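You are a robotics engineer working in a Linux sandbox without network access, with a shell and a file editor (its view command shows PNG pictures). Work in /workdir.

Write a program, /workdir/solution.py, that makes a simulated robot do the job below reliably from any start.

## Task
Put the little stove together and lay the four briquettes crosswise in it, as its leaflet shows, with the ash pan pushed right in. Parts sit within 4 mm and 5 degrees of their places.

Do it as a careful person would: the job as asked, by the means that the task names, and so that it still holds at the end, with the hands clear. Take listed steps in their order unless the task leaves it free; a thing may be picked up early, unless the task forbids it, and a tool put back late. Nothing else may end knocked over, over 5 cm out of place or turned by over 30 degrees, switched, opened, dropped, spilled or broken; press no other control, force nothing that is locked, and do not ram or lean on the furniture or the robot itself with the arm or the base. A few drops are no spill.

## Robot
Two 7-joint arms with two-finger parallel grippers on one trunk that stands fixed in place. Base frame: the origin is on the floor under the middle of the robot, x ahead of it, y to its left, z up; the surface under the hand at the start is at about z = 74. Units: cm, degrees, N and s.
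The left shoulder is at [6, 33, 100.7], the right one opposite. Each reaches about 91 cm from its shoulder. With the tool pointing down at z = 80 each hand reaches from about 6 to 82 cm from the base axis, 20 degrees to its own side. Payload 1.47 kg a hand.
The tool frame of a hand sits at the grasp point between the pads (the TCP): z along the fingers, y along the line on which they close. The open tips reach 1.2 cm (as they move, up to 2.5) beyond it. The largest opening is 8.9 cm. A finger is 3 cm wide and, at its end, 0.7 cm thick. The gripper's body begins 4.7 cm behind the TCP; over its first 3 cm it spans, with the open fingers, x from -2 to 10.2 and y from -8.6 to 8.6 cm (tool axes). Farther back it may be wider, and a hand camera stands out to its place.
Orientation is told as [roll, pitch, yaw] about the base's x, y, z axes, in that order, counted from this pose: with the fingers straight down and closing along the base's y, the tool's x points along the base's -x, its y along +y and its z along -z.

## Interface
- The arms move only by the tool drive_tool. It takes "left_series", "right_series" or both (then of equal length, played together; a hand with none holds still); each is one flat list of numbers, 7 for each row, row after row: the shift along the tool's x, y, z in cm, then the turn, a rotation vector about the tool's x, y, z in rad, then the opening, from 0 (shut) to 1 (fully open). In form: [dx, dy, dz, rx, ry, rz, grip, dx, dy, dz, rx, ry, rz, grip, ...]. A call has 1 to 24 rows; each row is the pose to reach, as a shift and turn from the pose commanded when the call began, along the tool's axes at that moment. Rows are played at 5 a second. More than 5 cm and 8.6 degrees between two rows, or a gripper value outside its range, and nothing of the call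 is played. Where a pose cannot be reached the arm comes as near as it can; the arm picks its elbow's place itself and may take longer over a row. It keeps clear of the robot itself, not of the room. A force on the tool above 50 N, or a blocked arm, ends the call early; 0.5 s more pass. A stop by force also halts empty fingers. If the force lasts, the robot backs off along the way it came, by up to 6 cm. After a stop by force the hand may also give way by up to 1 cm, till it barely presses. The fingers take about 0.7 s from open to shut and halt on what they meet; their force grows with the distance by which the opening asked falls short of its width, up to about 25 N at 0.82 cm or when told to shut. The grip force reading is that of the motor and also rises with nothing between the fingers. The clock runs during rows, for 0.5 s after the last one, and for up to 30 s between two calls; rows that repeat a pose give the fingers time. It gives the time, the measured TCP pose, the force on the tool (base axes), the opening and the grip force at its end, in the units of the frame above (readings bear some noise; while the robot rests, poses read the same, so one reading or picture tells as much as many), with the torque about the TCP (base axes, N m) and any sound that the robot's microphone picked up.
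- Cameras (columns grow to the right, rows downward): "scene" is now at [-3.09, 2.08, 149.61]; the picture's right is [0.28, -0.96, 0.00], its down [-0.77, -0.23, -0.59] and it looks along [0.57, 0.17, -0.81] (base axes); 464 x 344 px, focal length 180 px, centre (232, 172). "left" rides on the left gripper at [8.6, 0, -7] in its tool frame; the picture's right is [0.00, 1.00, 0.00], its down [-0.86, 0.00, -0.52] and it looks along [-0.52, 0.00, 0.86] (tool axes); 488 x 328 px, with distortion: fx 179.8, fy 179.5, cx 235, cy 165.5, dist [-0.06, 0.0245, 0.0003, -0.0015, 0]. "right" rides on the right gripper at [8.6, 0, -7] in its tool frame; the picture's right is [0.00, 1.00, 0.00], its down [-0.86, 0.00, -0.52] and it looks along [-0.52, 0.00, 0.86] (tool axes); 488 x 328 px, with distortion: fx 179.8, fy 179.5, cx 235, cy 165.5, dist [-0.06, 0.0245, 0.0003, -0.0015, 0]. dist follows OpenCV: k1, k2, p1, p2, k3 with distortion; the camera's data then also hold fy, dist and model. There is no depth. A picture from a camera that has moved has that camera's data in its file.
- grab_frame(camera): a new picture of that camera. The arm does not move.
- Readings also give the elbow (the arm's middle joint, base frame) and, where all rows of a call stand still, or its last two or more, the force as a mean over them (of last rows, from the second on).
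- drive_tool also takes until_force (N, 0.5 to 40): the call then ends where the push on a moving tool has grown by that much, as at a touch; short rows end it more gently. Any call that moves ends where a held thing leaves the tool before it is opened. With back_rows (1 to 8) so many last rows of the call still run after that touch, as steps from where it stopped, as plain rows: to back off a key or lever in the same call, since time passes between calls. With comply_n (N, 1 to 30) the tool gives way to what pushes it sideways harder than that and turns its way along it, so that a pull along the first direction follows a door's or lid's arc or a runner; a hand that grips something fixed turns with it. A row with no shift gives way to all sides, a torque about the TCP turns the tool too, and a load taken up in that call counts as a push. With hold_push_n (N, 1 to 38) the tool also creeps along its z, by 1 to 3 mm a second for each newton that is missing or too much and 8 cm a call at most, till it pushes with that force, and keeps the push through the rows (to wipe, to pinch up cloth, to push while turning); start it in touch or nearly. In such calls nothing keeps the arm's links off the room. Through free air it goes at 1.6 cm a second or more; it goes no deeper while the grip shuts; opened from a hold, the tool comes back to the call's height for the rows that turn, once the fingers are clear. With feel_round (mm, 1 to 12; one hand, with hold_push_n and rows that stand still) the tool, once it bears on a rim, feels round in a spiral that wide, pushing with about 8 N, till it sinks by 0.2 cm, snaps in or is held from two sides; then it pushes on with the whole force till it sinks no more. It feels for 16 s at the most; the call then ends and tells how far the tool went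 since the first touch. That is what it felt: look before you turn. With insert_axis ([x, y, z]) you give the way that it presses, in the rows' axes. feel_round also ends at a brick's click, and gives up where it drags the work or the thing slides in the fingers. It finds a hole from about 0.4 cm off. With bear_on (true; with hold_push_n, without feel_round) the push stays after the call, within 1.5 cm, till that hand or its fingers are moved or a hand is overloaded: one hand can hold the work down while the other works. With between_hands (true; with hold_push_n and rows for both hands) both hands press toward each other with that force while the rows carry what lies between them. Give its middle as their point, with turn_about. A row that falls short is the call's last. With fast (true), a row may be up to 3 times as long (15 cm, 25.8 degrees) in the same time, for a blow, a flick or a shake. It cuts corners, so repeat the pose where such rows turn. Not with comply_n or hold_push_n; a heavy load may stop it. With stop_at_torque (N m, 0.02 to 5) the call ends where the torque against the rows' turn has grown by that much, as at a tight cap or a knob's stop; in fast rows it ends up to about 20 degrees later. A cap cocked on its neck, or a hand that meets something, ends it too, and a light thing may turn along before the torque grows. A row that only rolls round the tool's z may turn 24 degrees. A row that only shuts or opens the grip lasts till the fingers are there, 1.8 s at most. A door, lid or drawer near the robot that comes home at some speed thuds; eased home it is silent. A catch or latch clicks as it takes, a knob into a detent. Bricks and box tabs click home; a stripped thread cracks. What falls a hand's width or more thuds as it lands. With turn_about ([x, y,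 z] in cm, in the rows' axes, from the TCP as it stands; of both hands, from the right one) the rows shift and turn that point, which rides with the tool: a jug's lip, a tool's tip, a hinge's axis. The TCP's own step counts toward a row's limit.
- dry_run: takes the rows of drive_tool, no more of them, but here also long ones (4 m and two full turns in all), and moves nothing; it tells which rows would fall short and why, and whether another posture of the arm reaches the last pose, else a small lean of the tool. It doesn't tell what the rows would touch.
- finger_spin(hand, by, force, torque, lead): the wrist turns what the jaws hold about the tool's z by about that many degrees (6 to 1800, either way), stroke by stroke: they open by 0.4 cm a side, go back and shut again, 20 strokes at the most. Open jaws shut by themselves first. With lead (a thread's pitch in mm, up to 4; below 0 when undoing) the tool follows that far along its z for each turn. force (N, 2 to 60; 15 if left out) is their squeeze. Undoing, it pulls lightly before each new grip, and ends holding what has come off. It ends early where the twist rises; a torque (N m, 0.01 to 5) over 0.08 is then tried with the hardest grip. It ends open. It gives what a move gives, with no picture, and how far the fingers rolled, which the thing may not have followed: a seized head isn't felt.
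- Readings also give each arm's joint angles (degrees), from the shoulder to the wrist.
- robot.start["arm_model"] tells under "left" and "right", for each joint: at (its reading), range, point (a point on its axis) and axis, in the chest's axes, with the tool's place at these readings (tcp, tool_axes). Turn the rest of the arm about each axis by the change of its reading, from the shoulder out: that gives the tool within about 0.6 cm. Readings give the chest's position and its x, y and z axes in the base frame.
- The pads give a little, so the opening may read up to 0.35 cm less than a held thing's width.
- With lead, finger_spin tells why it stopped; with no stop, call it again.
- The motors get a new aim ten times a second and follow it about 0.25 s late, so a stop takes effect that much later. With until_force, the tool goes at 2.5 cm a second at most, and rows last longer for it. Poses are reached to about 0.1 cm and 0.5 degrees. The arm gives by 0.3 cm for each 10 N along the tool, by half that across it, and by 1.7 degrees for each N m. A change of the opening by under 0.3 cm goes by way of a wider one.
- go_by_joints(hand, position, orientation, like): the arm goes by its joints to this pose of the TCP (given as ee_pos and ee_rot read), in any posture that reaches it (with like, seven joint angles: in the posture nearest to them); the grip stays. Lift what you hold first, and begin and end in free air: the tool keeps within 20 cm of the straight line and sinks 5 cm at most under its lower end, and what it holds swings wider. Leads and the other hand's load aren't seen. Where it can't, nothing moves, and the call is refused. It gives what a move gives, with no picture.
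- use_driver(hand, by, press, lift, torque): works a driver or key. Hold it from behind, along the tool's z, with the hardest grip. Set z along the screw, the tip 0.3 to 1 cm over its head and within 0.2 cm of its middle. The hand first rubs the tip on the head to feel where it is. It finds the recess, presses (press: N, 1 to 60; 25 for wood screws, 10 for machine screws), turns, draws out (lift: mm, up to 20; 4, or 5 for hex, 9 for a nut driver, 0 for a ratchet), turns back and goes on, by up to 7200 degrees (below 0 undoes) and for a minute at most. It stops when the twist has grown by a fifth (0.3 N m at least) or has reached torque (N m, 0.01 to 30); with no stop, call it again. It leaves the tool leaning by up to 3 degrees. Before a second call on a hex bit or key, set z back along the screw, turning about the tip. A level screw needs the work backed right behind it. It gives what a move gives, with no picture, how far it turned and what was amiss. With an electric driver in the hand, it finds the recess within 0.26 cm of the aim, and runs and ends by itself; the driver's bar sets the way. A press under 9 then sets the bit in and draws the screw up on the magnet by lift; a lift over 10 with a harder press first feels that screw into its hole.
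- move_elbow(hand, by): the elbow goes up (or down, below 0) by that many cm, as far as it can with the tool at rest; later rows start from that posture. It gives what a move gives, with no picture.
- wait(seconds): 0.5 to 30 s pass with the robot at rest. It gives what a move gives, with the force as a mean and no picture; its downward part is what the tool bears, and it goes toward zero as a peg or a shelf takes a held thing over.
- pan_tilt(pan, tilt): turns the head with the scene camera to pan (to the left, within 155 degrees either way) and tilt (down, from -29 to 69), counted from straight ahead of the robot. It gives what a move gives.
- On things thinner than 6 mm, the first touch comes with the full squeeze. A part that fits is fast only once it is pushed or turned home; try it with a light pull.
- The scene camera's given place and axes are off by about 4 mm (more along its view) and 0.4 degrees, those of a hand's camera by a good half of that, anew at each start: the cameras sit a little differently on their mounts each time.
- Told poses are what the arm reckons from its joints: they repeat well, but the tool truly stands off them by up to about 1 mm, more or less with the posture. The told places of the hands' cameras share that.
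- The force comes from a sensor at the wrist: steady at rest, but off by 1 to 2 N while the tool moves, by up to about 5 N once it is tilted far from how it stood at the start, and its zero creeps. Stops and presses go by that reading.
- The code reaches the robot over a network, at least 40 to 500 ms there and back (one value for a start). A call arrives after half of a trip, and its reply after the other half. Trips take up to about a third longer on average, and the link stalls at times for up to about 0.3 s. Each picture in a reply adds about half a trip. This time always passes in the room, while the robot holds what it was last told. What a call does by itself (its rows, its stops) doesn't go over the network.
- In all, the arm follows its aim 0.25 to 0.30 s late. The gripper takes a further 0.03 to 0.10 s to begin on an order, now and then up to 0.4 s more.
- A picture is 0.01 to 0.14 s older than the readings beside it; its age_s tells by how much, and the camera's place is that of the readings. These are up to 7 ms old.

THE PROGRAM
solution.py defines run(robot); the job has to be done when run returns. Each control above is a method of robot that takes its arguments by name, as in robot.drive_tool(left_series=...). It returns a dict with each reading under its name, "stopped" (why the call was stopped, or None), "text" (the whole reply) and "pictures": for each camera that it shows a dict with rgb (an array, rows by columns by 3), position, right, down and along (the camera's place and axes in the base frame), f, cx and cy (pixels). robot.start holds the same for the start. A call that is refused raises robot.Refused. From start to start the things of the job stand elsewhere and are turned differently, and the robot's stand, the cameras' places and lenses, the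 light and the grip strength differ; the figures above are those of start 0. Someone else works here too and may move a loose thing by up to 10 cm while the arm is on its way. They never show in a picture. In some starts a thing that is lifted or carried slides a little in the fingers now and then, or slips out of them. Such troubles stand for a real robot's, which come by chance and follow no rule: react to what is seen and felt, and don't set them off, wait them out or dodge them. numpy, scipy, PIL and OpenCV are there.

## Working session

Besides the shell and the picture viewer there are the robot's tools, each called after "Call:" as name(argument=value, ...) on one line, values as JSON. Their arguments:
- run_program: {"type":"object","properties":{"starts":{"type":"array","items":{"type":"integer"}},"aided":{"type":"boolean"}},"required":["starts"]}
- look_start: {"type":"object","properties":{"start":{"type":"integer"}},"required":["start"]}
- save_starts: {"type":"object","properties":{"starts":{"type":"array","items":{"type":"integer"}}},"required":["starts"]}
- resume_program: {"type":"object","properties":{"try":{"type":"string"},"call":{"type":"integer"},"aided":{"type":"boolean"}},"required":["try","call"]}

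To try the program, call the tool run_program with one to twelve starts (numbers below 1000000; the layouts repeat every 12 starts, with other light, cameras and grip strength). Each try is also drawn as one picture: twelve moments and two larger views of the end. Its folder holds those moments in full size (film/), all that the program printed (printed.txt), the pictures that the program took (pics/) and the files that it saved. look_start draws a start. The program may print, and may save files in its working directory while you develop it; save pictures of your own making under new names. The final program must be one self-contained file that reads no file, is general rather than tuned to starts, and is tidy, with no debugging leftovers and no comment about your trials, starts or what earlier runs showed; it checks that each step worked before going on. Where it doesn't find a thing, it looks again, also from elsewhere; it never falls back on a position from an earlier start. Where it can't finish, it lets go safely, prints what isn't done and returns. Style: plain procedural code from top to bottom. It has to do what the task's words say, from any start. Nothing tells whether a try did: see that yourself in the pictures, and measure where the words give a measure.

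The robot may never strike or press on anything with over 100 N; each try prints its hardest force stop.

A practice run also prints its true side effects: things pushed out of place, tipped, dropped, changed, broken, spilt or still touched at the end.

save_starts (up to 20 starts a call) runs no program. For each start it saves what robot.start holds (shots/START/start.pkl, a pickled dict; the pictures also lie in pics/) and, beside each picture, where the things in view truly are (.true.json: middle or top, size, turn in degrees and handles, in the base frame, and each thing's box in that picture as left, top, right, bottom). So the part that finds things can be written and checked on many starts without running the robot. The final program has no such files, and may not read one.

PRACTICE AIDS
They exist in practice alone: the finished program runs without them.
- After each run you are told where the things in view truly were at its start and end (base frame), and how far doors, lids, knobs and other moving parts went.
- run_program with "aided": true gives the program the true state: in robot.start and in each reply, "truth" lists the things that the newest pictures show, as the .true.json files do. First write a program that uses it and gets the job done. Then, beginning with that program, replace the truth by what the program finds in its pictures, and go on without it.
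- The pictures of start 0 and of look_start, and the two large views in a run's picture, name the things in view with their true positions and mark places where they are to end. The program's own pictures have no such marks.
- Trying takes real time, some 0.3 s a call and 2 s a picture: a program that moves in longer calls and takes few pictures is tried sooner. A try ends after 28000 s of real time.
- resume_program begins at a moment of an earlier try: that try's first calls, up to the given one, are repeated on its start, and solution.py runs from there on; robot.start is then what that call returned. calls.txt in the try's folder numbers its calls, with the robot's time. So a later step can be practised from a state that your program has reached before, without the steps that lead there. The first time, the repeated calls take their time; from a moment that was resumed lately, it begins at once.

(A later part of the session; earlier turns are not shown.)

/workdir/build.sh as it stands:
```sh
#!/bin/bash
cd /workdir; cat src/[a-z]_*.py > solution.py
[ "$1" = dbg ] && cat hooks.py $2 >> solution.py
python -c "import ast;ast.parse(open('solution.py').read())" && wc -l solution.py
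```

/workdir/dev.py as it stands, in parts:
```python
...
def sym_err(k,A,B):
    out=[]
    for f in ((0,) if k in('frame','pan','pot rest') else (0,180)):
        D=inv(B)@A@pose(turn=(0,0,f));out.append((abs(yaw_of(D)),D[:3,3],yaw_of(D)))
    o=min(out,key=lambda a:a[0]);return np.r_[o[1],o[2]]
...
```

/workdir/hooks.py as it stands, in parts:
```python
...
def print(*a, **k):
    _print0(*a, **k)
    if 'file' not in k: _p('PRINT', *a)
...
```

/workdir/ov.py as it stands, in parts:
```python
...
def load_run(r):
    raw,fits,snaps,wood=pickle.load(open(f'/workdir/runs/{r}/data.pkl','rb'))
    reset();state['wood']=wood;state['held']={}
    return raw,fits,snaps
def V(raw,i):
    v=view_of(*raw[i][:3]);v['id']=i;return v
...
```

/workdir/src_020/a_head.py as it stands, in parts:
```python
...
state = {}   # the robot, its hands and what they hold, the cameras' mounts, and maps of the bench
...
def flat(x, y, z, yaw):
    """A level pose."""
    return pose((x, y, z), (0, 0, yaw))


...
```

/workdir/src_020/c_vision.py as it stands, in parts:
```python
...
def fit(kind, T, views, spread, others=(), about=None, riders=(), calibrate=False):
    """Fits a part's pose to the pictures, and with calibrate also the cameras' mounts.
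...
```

```bash
cd /workdir && for s in 46 53 47; do echo == $s; sed -n '/>> build_in 2/,$p' runs/030_start$s/log.txt | grep 'build_in\|measure_placed br\|off_place . br\|centre_\|PRINT\|check_stove\|set_aside\|grasp' | sed -e 's/tilt.*//' -e 's/  */ /g' | cut -c1-150; done
```

```text
== 46
 253.5 >> build_in 2
 253.5 grasp briquette [ 73.96 -16.94] 13.3 right lean 10 x 2.1 across 0 w 3.5 5.0s
 253.5 grasp briquette [ 73.61 -10.1 ] 16.8 left lean 20 x 0.2 across 8 w 3.5 5.0s
 253.5 grasp briquette [ 74.99 -24.67] 14.7 right lean 10 x 2.1 across 0 w 3.5 1.9s
 253.5 grasp briquette [75.86 -4.29] 13.0 left lean 20 x -0.2 across 8 w 3.5 2.8s
 300.2 fit45 measure_placed briquette share 0.52 moved [-0. -0.2 0. ] [0. 0. 0.06] ERR [-0.2 -0.1 -0.05] -5.4 
 300.2 off_place 2 briquette 0.19 0.0
 300.2 off_place 2 briquette 0.19 0.0
 300.2 >> build_in 3
 300.2 grasp briquette [ 73.96 -16.94] 10.7 right lean 15 x 0.1 across -8 w 3.5 5.5s
 300.2 grasp briquette [ 73.61 -10.1 ] 10.7 right lean 15 x 0.1 across 8 w 3.5 3.5s
 300.2 grasp briquette [ 74.99 -24.67] 13.4 right lean 20 x 0.2 across 8 w 3.5 2.5s
 349.5 fit56 measure_placed briquette share 0.70 moved [-0. 0.14 -0. ] [-0. -0. -0.08] ERR [-0.19 -0.04 -0.07] 0.4 
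 349.5 off_place 3 briquette 0.13 0.1
 349.5 off_place 3 briquette 0.13 0.1
 364.2 >> check_stove 1
 364.2 fit59 measure_placed briquette share 0.77 moved [-0.07 0.15 0. ] [ 0. -0.01 -0.82] ERR [-0.09 -0.17 -0.1 ] -0.5 
 364.2 off_place 3 briquette 0.29 0.9
 364.2 fit60 measure_placed briquette share 0.78 moved [0.17 0.17 0. ] [-0. 0.02 1.61] ERR [ 0. 0.06 -0.1 ] -4.0 
 364.2 off_place 2 briquette 0.16 1.6
 364.2 >> build_in 4
 364.2 grasp briquette [ 73.61 -10.1 ] 1.6 right lean 15 x 0.1 across 0 w 3.5 0.1s
 364.2 grasp briquette [ 74.99 -24.67] 2.7 right lean 20 x 0.2 across 0 w 3.5 0.2s
 398.8 fit73 measure_placed briquette share 0.58 moved [0. 0.1 0. ] [-0. -0.01 -0.22] ERR [-0.47 0.1 -0.07] 1.2 
 398.8 off_place 4 briquette 0.10 0.2
 398.8 off_place 4 briquette 0.10 0.2
 398.8 >> build_in 5
 398.8 grasp briquette [ 74.99 -24.67] 3.9 right lean 20 x 0.2 across 0 w 3.5 0.3s
 432.1 fit84 measure_placed briquette share 0.89 moved [ 0. -0.38 0. ] [ 0. -0.01 0.09] ERR [-0.14 0.05 -0.07] 0.5 
 432.1 off_place 5 briquette 0.37 0.1
 432.1 >> centre_briquette right briquette 
 441.6 fit86 measure_placed briquette share 0.80 moved [-0. -0.01 0. ] [ 0. -0.01 -0.15] ERR [-0.12 -0.01 -0.06] 0.3 
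 441.6 off_place 5 briquette 0.02 0.1
 457.6 >> check_stove 1
 457.6 fit89 measure_placed briquette share 0.90 moved [ 0.43 -0.05 0. ] [-0. 0.02 -1.93] ERR [-0.04 0.06 -0.1 ] -0.7 
 457.6 off_place 4 briquette 0.43 2.2
 457.6 fit90 measure_placed briquette share 0.86 moved [ 0.16 -0.01 0.01] [-0. 0.05 -1. ] ERR [ 0.05 -0.02 -0.09] -0.7 
 457.6 off_place 5 briquette 0.16 1.1
 457.6 off_place 4 briquette 0.43 2.2
 457.6 >> build_in 4
 457.6 grasp briquette [56.77 8.78] 5.2 right lean -0 x -0.0 across -8 w 3.5 3.3s
 488.7 fit101 measure_placed briquette share 0.72 moved [-0. -0.03 -0. ] [0. 0.02 0.06] ERR [ 0.09 -0. -0.12] -0.6 
 488.7 off_place 4 briquette 0.06 0.1
 488.7 off_place 4 briquette 0.06 0.1
 505.0 >> check_stove 1
 505.0 fit104 measure_placed briquette share 0.89 moved [-0.17 0.03 0.01] [-0. -0.01 -0.11] ERR [-0.07 0.01 -0.1 ] -0.6 
 505.0 off_place 4 briquette 0.16 0.1
 505.0 fit105 measure_placed briquette share 0.84 moved [0.02 0. 0.01] [-0. 0.04 -0.11] ERR [ 0.05 -0.03 -0.06] -0.8 
 505.0 off_place 5 briquette 0.18 1.2
 505.0 PRINT RuntimeError: enough
== 53
 371.1 >> build_in 2
 371.1 grasp briquette [ 59.74 -29.52] 5.2 right lean -0 x 0.0 across -4 w 3.5 3.6s
 371.1 grasp briquette [ 73.65 -14.57] 13.6 right lean 15 x -0.1 across 0 w 3.5 1.7s
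 371.1 grasp briquette [ 70.26 -20.02] 11.0 right lean 10 x -0.1 across -8 w 3.5 2.0s
 371.1 grasp briquette [ 72.03 -25.82] 6.2 right lean 10 x 0.1 across -8 w 3.5 1.6s
 419.1 fit51 measure_placed briquette share 0.42 moved [ 0. -0.01 0. ] [0. 0.01 0.39] ERR [-0.21 0.21 -0.14] -5.4 
 419.1 off_place 2 briquette 0.03 0.4
 419.1 off_place 2 briquette 0.03 0.4
 419.1 >> build_in 3
 419.1 grasp briquette [ 73.65 -14.57] 10.2 right lean 15 x -0.1 across 8 w 3.5 1.4s
 419.1 grasp briquette [ 70.26 -20.02] 11.2 right lean 5 x -0.0 across -8 w 3.5 2.1s
 419.1 grasp briquette [ 72.03 -25.82] 7.0 right lean 10 x 0.1 across -8 w 3.5 2.0s
 460.3 fit64 measure_placed briquette share 0.51 moved [-0. 0.19 0. ] [-0. -0.01 -0.08] ERR [ 0.12 0.12 -0.12] 0.0 
 460.3 off_place 3 briquette 0.21 0.2
 460.3 >> centre_briquette right briquette 
 469.8 fit66 measure_placed briquette share 0.67 moved [-0. 0.2 0. ] [-0. -0. 0.] ERR [-0.03 -0.06 -0.27] 0.2 
 469.8 off_place 3 briquette 0.18 0.1
 483.8 >> check_stove 1
 483.8 fit69 measure_placed briquette share 0.79 moved [-0.18 -0.19 0.01] [ 0. -0.01 1.28] ERR [-0.12 0.04 -0.13] -0.2 
 483.8 off_place 2 briquette 0.24 1.7
 483.8 fit70 measure_placed briquette share 0.69 moved [ 0.07 -0.06 0. ] [ 0. -0. -0.12] ERR [-0.14 -0.01 -0.15] 0.1 
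 483.8 off_place 3 briquette 0.14 0.1
 483.8 >> build_in 4
 483.8 grasp briquette [ 73.65 -14.57] 7.0 right lean 15 x -0.1 across 8 w 3.5 0.7s
 483.8 grasp briquette [ 70.26 -20.02] 4.7 right lean 5 x -0.0 across -8 w 3.5 0.6s
 519.4 fit81 measure_placed briquette share 0.51 moved [-0. 0.08 -0. ] [-0. -0.01 -0.11] ERR [ 0.38 0.02 -0.16] 2.0 
 519.4 off_place 4 briquette 0.06 0.1
 519.4 off_place 4 briquette 0.06 0.1
 519.4 >> build_in 5
 519.4 grasp briquette [ 73.65 -14.57] 4.1 right lean 15 x -0.1 across 0 w 3.5 0.4s
 550.7 fit92 measure_placed briquette share 0.77 moved [-0. -0.3 0. ] [0. 0. 0.02] ERR [ 0.04 0.05 -0.16] 0.2 
 550.7 off_place 5 briquette 0.31 0.0
 550.7 >> centre_briquette right briquette 
 560.0 fit94 measure_placed briquette share 0.77 moved [-0. 0.02 0. ] [-0. 0.01 0.08] ERR [ 0.1 0.02 -0.19] 0.2 
 560.0 off_place 5 briquette 0.02 0.1
 576.1 >> check_stove 1
 576.1 fit97 measure_placed briquette share 0.86 moved [0.05 0.02 0. ] [-0. 0.01 -0.8 ] ERR [ 0.07 0.05 -0.18] -0.5 
 576.1 off_place 5 briquette 0.06 0.7
 576.1 fit98 measure_placed briquette share 0.75 moved [ 0.43 -0.18 0. ] [ 0. -0.01 -1.87] ERR [ 0.01 -0.02 -0.2 ] -0.8 
 576.1 off_place 4 briquette 0.47 2.0
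 576.1 off_place 4 briquette 0.47 2.0
 576.1 >> build_in 4
 576.1 grasp briquette [48.69 13.41] 4.7 right lean -5 x 0.0 across -8 w 3.5 3.6s
 606.9 fit109 measure_placed briquette share 0.69 moved [ 0. 0.08 -0. ] [-0. 0. -0.15] ERR [-0.02 -0.02 -0.13] -0.0 
 606.9 off_place 4 briquette 0.05 0.2
 606.9 off_place 4 briquette 0.05 0.2
 622.8 >> check_stove 1
 622.8 fit112 measure_placed briquette share 0.82 moved [ 0.02 -0. 0.01] [-0. 0.01 -0.12] ERR [ 0.11 0.05 -0.14] -0.6 
 622.8 off_place 5 briquette 0.07 0.8
 622.8 fit113 measure_placed briquette share 0.74 moved [ 0.13 0.03 -0. ] [-0. -0.01 -0.77] ERR [-0.14 -0.02 -0.17] -0.7 
 622.8 off_place 4 briquette 0.16 0.9
 622.8 PRINT RuntimeError: enough
== 47
 510.3 >> build_in 2
 510.3 grasp briquette [ 71.19 -10.07] 8.5 left lean 15 x 0.1 across 8 w 3.5 4.1s
 510.3 grasp briquette [ 69.73 -23.23] 12.2 right lean -0 x -0.0 across 0 w 3.5 2.7s
 510.3 grasp briquette [ 72.28 -16.13] 12.4 right lean 10 x -2.1 across -4 w 3.5 3.0s
 510.3 grasp briquette [72.47 -1.95] 8.2 left lean 15 x -0.1 across 0 w 3.5 2.6s
 558.4 fit49 measure_placed briquette share 0.44 moved [ 0. -0.36 -0. ] [ 0. -0.01 -0.04] ERR [-0.4 -0.4 0.19] -4.2 
 558.4 off_place 2 briquette 0.38 0.0
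 558.4 >> centre_briquette left briquette 
 569.0 fit51 measure_placed briquette share 0.52 moved [ 0. 0.07 -0. ] [-0. 0. 0.27] ERR [-0.34 -0.12 0.07] 0.1 
 569.0 off_place 2 briquette 0.04 0.3
 569.0 >> build_in 3
 569.0 grasp briquette [ 71.19 -10.07] 7.0 right lean 10 x 0.1 across 8 w 3.5 4.1s
 569.0 grasp briquette [ 69.73 -23.23] 6.5 right lean 5 x 0.0 across 8 w 3.5 1.5s
 569.0 grasp briquette [ 72.28 -16.13] 7.0 right lean 10 x -0.1 across -8 w 3.5 2.2s
 620.7 fit62 measure_placed briquette share 0.63 moved [-0. 0.37 -0. ] [-0. 0. 0.25] ERR [ 0.05 -0.11 0.05] 0.1 
 620.7 off_place 3 briquette 0.34 0.3
 620.7 >> centre_briquette right briquette 
 631.8 fit64 measure_placed briquette share 0.68 moved [-0. -0.06 -0. ] [ 0. 0. -0.31] ERR [ 0.06 -0.01 0.04] -0.5 
 631.8 off_place 3 briquette 0.08 0.3
 653.7 >> check_stove 1
 653.7 fit67 measure_placed briquette share 0.65 moved [-0.09 -0.08 0. ] [ 0. -0. -0.3] ERR [-0.04 -0.13 0.04] -0.8 
 653.7 off_place 3 briquette 0.19 0.6
 653.7 fit68 measure_placed briquette share 0.70 moved [0.12 0.18 0. ] [-0. 0.01 -1.07] ERR [-0.11 0.02 0.05] -1.0 
 653.7 off_place 2 briquette 0.26 0.8
 653.7 >> build_in 4
 653.7 grasp briquette [ 71.19 -10.07] 0.9 right lean 5 x 0.0 across 0 w 3.5 0.1s
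 653.7 grasp briquette [ 72.28 -16.13] 1.9 right lean 10 x -0.1 across 0 w 3.5 0.2s
 694.6 fit79 measure_placed briquette share 0.59 moved [0. 0.03 0. ] [ 0. -0.01 -0.17] ERR [-0.44 -0.03 0.07] 1.7 
 694.6 off_place 4 briquette 0.03 0.2
 694.6 off_place 4 briquette 0.03 0.2
 694.6 >> build_in 5
 694.6 grasp briquette [ 72.28 -16.13] 2.4 right lean 10 x -0.1 across 0 w 3.5 0.3s
 727.9 fit90 measure_placed briquette share 0.75 moved [-0. -0.34 0. ] [0. 0. 0.18] ERR [-0.14 0.06 0.09] -0.0 
 727.9 off_place 5 briquette 0.35 0.2
 727.9 >> centre_briquette right briquette 
 738.2 fit92 measure_placed briquette share 0.76 moved [ 0. 0.06 -0. ] [-0. 0.01 0.03] ERR [-0.11 0.04 0.08] 0.8 
 738.2 off_place 5 briquette 0.06 0.0
 756.1 >> check_stove 1
 756.1 fit95 measure_placed briquette share 0.78 moved [0.34 0.14 0. ] [-0. 0.03 -1.89] ERR [-0.06 -0.02 0.04] -0.3 
 756.1 off_place 4 briquette 0.39 2.1
 756.1 fit96 measure_placed briquette share 0.78 moved [ 0.16 -0.03 0.01] [-0. 0.04 -1.08] ERR [0.04 0.02 0.03] -0.3 
 756.1 off_place 5 briquette 0.15 1.1
 756.1 off_place 4 briquette 0.39 2.1
 756.1 >> build_in 4
 756.1 grasp briquette [59.73 6.15] 4.5 right lean -0 x -0.0 across -8 w 3.5 3.4s
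 791.2 fit107 measure_placed briquette share 0.66 moved [-0. -0.07 -0. ] [ 0. 0.01 -0.04] ERR [-0.05 -0.04 0.07] 0.8 
 791.2 off_place 4 briquette 0.09 0.1
 791.2 off_place 4 briquette 0.09 0.1
 809.6 >> check_stove 1
 809.6 fit110 measure_placed briquette share 0.81 moved [-0.08 0.01 0.01] [ 0. 0.02 -0.49] ERR [-0.07 -0.08 0.07] 0.2 
 809.6 off_place 4 briquette 0.11 0.6
 809.6 fit111 measure_placed briquette share 0.78 moved [ 0.01 -0. 0.01] [-0. 0.03 -0.46] ERR [0.05 0.01 0.05] -0.7 
 809.6 off_place 5 briquette 0.15 1.5
 809.6 PRINT RuntimeError: enough
```

```bash
cd /workdir && cat > t39.py <<'EOF'
from ov import *
np.set_printoptions(precision=2,suppress=True,linewidth=200)
for r,ids in (('030_start46',(59,60)),('030_start53',(69,70)),('030_start47',(67,68))):
    raw,fits,snaps=load_run(r)
    for i in ids:
        f=fits[i];state['mount']=f['mount'];views=[V(raw,j) for j in f['ids']]
        tr=[x[1] for x in map(from_truth,raw[f['ids'][-1]][3]) if x and x[0]=='briquette']
        B=min(tr,key=lambda B:norm(B[:3,3]-f['T'][:3,3]));o=[]
        for yaw in (-8,-4,0,4,8):
            T,s=fit('briquette',f['T']@flat(0,0,0,yaw),views,np.array([0.2,0.25,0.03,0.1,0.3,2]),f['others']);o.append('%5.1f/%.2f'%(sym_err('briquette',T,f['T'])[3],s))
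        print(r,i,'true',-sym_err('briquette',f['T'],B)[3].round(1),o)
EOF
OMP_NUM_THREADS=1 python t39.py; python - <<'EOF'
import os;os.chdir('/workdir')
import sys;sys.path.insert(0,'.')
from ov import *
raw,fits,snaps=load_run('030_start46');print(fits[60]['ids'])
EOF
```

```text
030_start46 59 true -0.3 [' -3.9/0.75', ' -2.2/0.79', ' -0.7/0.76', '  1.6/0.76', '  4.1/0.70']
030_start46 60 true 5.6 [' -4.2/0.70', ' -0.3/0.77', '  0.9/0.78', '  4.4/0.81', '  5.8/0.83']
030_start53 69 true 1.4 [' -1.9/0.73', ' -0.9/0.76', '  1.1/0.79', '  2.1/0.82', '  4.0/0.80']
030_start53 70 true -0.2 [' -3.2/0.68', ' -1.4/0.70', ' -0.1/0.69', '  1.1/0.68', '  2.8/0.67']
030_start47 67 true 0.5 [' -5.0/0.61', ' -3.2/0.65', ' -1.1/0.60', '  3.2/0.64', '  4.7/0.65']
030_start47 68 true -0.0 [' -3.7/0.68', ' -2.3/0.68', ' -0.8/0.71', '  1.6/0.68', '  3.8/0.64']
[52, 53, 54, 55, 56]
```

```bash
cd /workdir && ./build.sh && wc -l solution.py && awk 'length>120' solution.py | wc -l && (python -m pyflakes solution.py 2>/dev/null || echo nopyflakes)
```

```text
1661 solution.py
1661 solution.py
0
nopyflakes
```

```bash
cd /workdir && cat src/a_head.py src/b_models.py
```

```text
"""Puts the test stove together as its leaflet shows.

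Every part is found in the hand cameras' pictures by its colour and outline, and measured by
fitting a model of its edges. The fits are tight, so each part is measured again in the hand,
together with the frame, just before it goes in. Units: cm, degrees and N.
"""
import collections
import functools
import itertools

import cv2
import numpy as np
from numpy.linalg import inv, norm
from scipy.spatial.transform import Rotation

HANDS = ("left", "right")
UP = np.array([0.0, 0.0, 1.0])
TABLE = 74.0   # height of the bench

state = {}   # the robot, its hands and what they hold, the cameras' mounts, and maps of the bench
parts = []   # the frame, then each other part: its kind, its pose, and the step in which it was built in


class Trouble(Exception):
    """A step did not work."""


# ---------------------------------------------------------------- poses

def pose(shift=(0, 0, 0), turn=(0, 0, 0)):
    """A 4 x 4 pose from a shift and a rotation vector in degrees."""
    T = np.eye(4)
    T[:3, :3] = Rotation.from_rotvec(np.array(turn, float), degrees=True).as_matrix()
    T[:3, 3] = shift
    return T


def flat(x, y, z, yaw):
    """A level pose."""
    return pose((x, y, z), (0, 0, yaw))


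def placed(T, points):
    return np.asarray(points, float) @ T[:3, :3].T + T[:3, 3]


def turn_of(T):
    return Rotation.from_matrix(T[:3, :3]).as_rotvec(degrees=True)


def yaw_of(T):
    return np.degrees(np.arctan2(T[1, 0], T[0, 0]))


def wrap(angle):
    return (angle + 180) % 360 - 180


def unit(v):
    return v / np.maximum(norm(v, axis=-1, keepdims=True), 1e-9)


def gap(A, B):
    """Distance and angle between two poses."""
    return norm(A[:3, 3] - B[:3, 3]), norm(turn_of(inv(A) @ B))


DOWN = pose(turn=(0, 180, 0))   # the tool with its fingers straight down



# ---------------------------------------------------------------- shapes of the parts and the hand

def box(xs, ys, zs, mirror=""):
    """A box as its two corners, and its mirror images across the named axes."""
    return [np.sort([[a * xs[0], b * ys[0], zs[0]], [a * xs[1], b * ys[1], zs[1]]], axis=0)
            for a in (1, -1)[:1 + ("x" in mirror)] for b in (1, -1)[:1 + ("y" in mirror)]]


# Each shape stands on z = 0, and the fingers close on it along its y. The frame's front is its -y.
SHAPES = {kind: np.array(boxes) for kind, boxes in {
    "frame": box((-8.6, 8.6), (-7.8, 7.8), (0, 0.5)) + box((-6.15, 6.15), (-11.3, -7.8), (0, 0.5))
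    + box((7, 8.6), (-7.8, 7.8), (0, 4.9), "x") + box((5.8, 7), (-7.8, 7.8), (0, 4.3), "x")
    + box((-7, 7), (6.1, 7.8), (0, 4.9)) + box((-7, 7), (-7.8, -6.1), (3.9, 4.9))
    + box((6.9, 8.6), (6.1, 7.8), (4.3, 13.55), "xy") + box((6.02, 6.9), (5.22, 6.1), (4.3, 13.55), "xy")
    + box((8.34, 8.6), (5.03, 6.1), (4.9, 13.55), "xy") + box((5.83, 6.9), (7.54, 7.8), (4.9, 13.55), "xy"),
    "pan": box((0, 12.92), (-5.6, 5.6), (0, 0.2)) + box((0, 12.92), (5.4, 5.6), (0, 2.55), "y")
    + box((12.72, 12.92), (-5.6, 5.6), (0, 2.55)) + box((-0.27, 0), (-6.2, 6.2), (0, 3.63))
    + box((-4.71, 0), (-0.75, 0.75), (0.67, 2.64)),
    "grate": box((-6.85, 6.85), (-0.78, 0.78), (0, 0.6)) + box((-6.85, 6.85), (3.85, 5.05), (0, 0.6), "y")
    + box((5.82, 6.85), (-4, 4), (0, 0.6), "x")
    + sum((box((1.553 * i - 0.39, 1.553 * i + 0.39), (-4, 4), (0, 0.6)) for i in range(-3, 4)), [])
    + box((-2.96, 2.96), (-0.35, 0.35), (0, 1.68)) + box((-4.47, 4.47), (4.33, 4.77), (0, 1), "y"),
    "briquette": box((-4.8, 4.8), (-1.6, 1.6), (1.1, 2.4)) + box((-4.8, 4.8), (-0.65, 0.65), (0.15, 3.35))
    + box((-4.8, 4.8), (-1.22, 1.22), (0.53, 2.97)),
    "narrow tile": box((-5.96, 5.96), (-0.555, 0.555), (0, 8.5)),
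    "wide tile": box((-6.77, 6.77), (-0.55, 0.55), (0, 8.5)),
    "pot rest": box((-8.3, 8.3), (-0.9, 0.9), (0, 0.96)) + box((3.1, 3.7), (0.9, 4.96), (0, 0.96), "x")
    + box((3.1, 3.7), (1.27, 4.96), (0, 1.96), "x"),
}.items()}
PINS = np.array(box((7.35, 8.15), (6.6, 7.4), (13.55, 15.1), "xy"))
RACK_SLOT = np.array(box((-5, 5), (0.7, 1.6), (-0.8, 1.8), "y") + box((-5, 5), (-1.6, 1.6), (-0.8, -0.1)))
BRIQUETTE_SKIN = np.array([[end * (4.3 + 0.7 * np.sin(a)), r * np.cos(b), 1.75 + r * np.sin(b)]
                           for end in (1, -1) for a in np.radians([0, 22, 45, 68, 90])
                           for r in [1.05 + 0.7 * np.cos(a)] for b in np.radians(np.arange(0, 360, 15))])

# The leaflet's steps: each part and its place in the frame.
PLACES = [("pan", flat(0, -7.8, 0.5, 90)), ("grate", flat(0, 0, 4.3, 0)),
          ("briquette", flat(0, 2.68, 4.9, 0)), ("briquette", flat(0, -2.68, 4.9, 0)),
          ("briquette", flat(2.68, 0, 8.4, 90)), ("briquette", flat(-2.68, 0, 8.4, 90)),
          ("narrow tile", flat(7.62, 0, 4.9, 90)), ("narrow tile", flat(-7.62, 0, 4.9, 90)),
          ("wide tile", flat(0, 6.82, 4.9, 0)), ("wide tile", flat(0, -6.82, 4.9, 0)),
          ("pot rest", flat(7.75, 0, 13.55, 90)), ("pot rest", flat(-7.75, 0, 13.55, -90))]
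LAYERS = [0, 1, 2, 2, 3, 3, 4, 4, 4, 4, 5, 5]   # from the grate up, each layer covers those before it

# The shelf that overhangs the back of the bench, and the leaflets that lean on it
SHELF_EDGE = 79.5
SHELF = [(np.array(box((0, 14), (-70, 70), (4.2, 5.5))), pose((SHELF_EDGE, 0, TABLE))),
         (np.array(box((0, 4), (-70, 70), (0, 35))), pose((SHELF_EDGE, 0, TABLE + 5.5), (0, 32, 0)))]

FULL_OPENING = 8.89


def solid(kind):
    return np.concatenate([SHAPES[kind], PINS]) if kind == "frame" else SHAPES[kind]


def bounds(kind):
    return np.array([[SHAPES[kind][:, 0].min(0), SHAPES[kind][:, 1].max(0)]])


def flips(kind):
    """The turns about the upright after which a part looks the same."""
    return (0,) if kind in ("frame", "pan", "pot rest") else (0, 180)


def tip_reach(width):
    """How far the fingertips reach beyond the grasp point; they swing on links."""
    return np.sqrt(5.5 ** 2 - (width / 2 - 0.9) ** 2) - 3.0


def hand_boxes(width):
    """The hand at this opening, in the tool's frame; the last two boxes are its camera."""
    w, tip = width / 2, tip_reach(width)
    return np.array(box((-1.6, 1.6), (w, w + 0.75), (tip - 1, tip), "y")
                    + box((-1.6, 1.6), (w, w + 1.2), (tip - 4, tip - 1), "y")
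                    + box((-1.6, 1.6), (w + 0.3, w + 2.5), (tip - 6, tip - 3.6), "y")
                    + box((-0.8, 0.8), (w + 1, w + 4), (tip - 7, tip - 5.2), "y")
                    + box((-0.8, 0.8), (1, w + 4.9), (tip - 9.5, tip - 6.2), "y")
                    + box((-2.3, 3.3), (-5.4, 5.4), (-10, -4.7)) + box((-3.9, 3.9), (-5.2, 5.2), (-20, -9))
                    + box((-5.7, -3), (-1.8, 1.8), (-12, -8.4)) + box((3.7, 8.7), (-1, 1), (-12.8, -9.3))
                    + box((8, 11.5), (-1.3, 1.3), (-9.8, -6.6)))


def distance_to(boxes, points):
    """Distance of each point from the nearest box, below 0 inside it."""
    out = np.maximum(boxes[:, 0] - points[:, None], points[:, None] - boxes[:, 1])
    return (norm(np.maximum(out, 0), axis=2) + np.minimum(out.max(2), 0)).min(1)


def hides(boxes, eye, points):
    """Whether a box stands between the eye and each point."""
    ray = (eye - points)[:, None] + 1e-9
    a, b = (boxes[:, 0] + 0.004 - points[:, None]) / ray, (boxes[:, 1] - 0.004 - points[:, None]) / ray
    enters, leaves = np.minimum(a, b).max(2), np.maximum(a, b).min(2)
    return ((enters < leaves) & (leaves > 0) & (enters < 1)).any(1)


def skin(boxes, step):
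    """Points on the outside of the boxes."""
    points = []
    for low, high in boxes:
        grid = np.array(list(itertools.product(
            *[np.linspace(a, b, int(np.ceil((b - a) / step)) + 1) for a, b in zip(low, high)])))
        points.append(grid[(np.isclose(grid, low) | np.isclose(grid, high)).any(1)])
    points = np.concatenate(points)
    return points[distance_to(boxes, points) > -0.01]


@functools.cache
def edges(kind):
    """Points along the edges of a shape, and the edge's direction at each."""
    boxes, points, directions = SHAPES[kind], [], []
    for axis in range(3):
        along, u, v = np.roll(np.eye(3), -axis, axis=0)
        steps = np.arange((boxes @ along).min() + 0.151, (boxes @ along).max(), min(np.ptp(boxes @ along) / 8, 0.3))
        grid = np.array(list(itertools.product(steps, np.unique(boxes @ u), np.unique(boxes @ v)))) @ [along, u, v]
        for shift in (-0.14, 0.14):
            filled = sum(distance_to(boxes, grid + shift * along + 0.01 * (a * u + b * v)) < 0
                         for a in (1, -1) for b in (1, -1))
            grid = grid[filled % 2 == 1]
        points.append(grid)
        directions.append(np.tile(along, (len(grid), 1)))
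    return np.concatenate(points), np.concatenate(directions)
```

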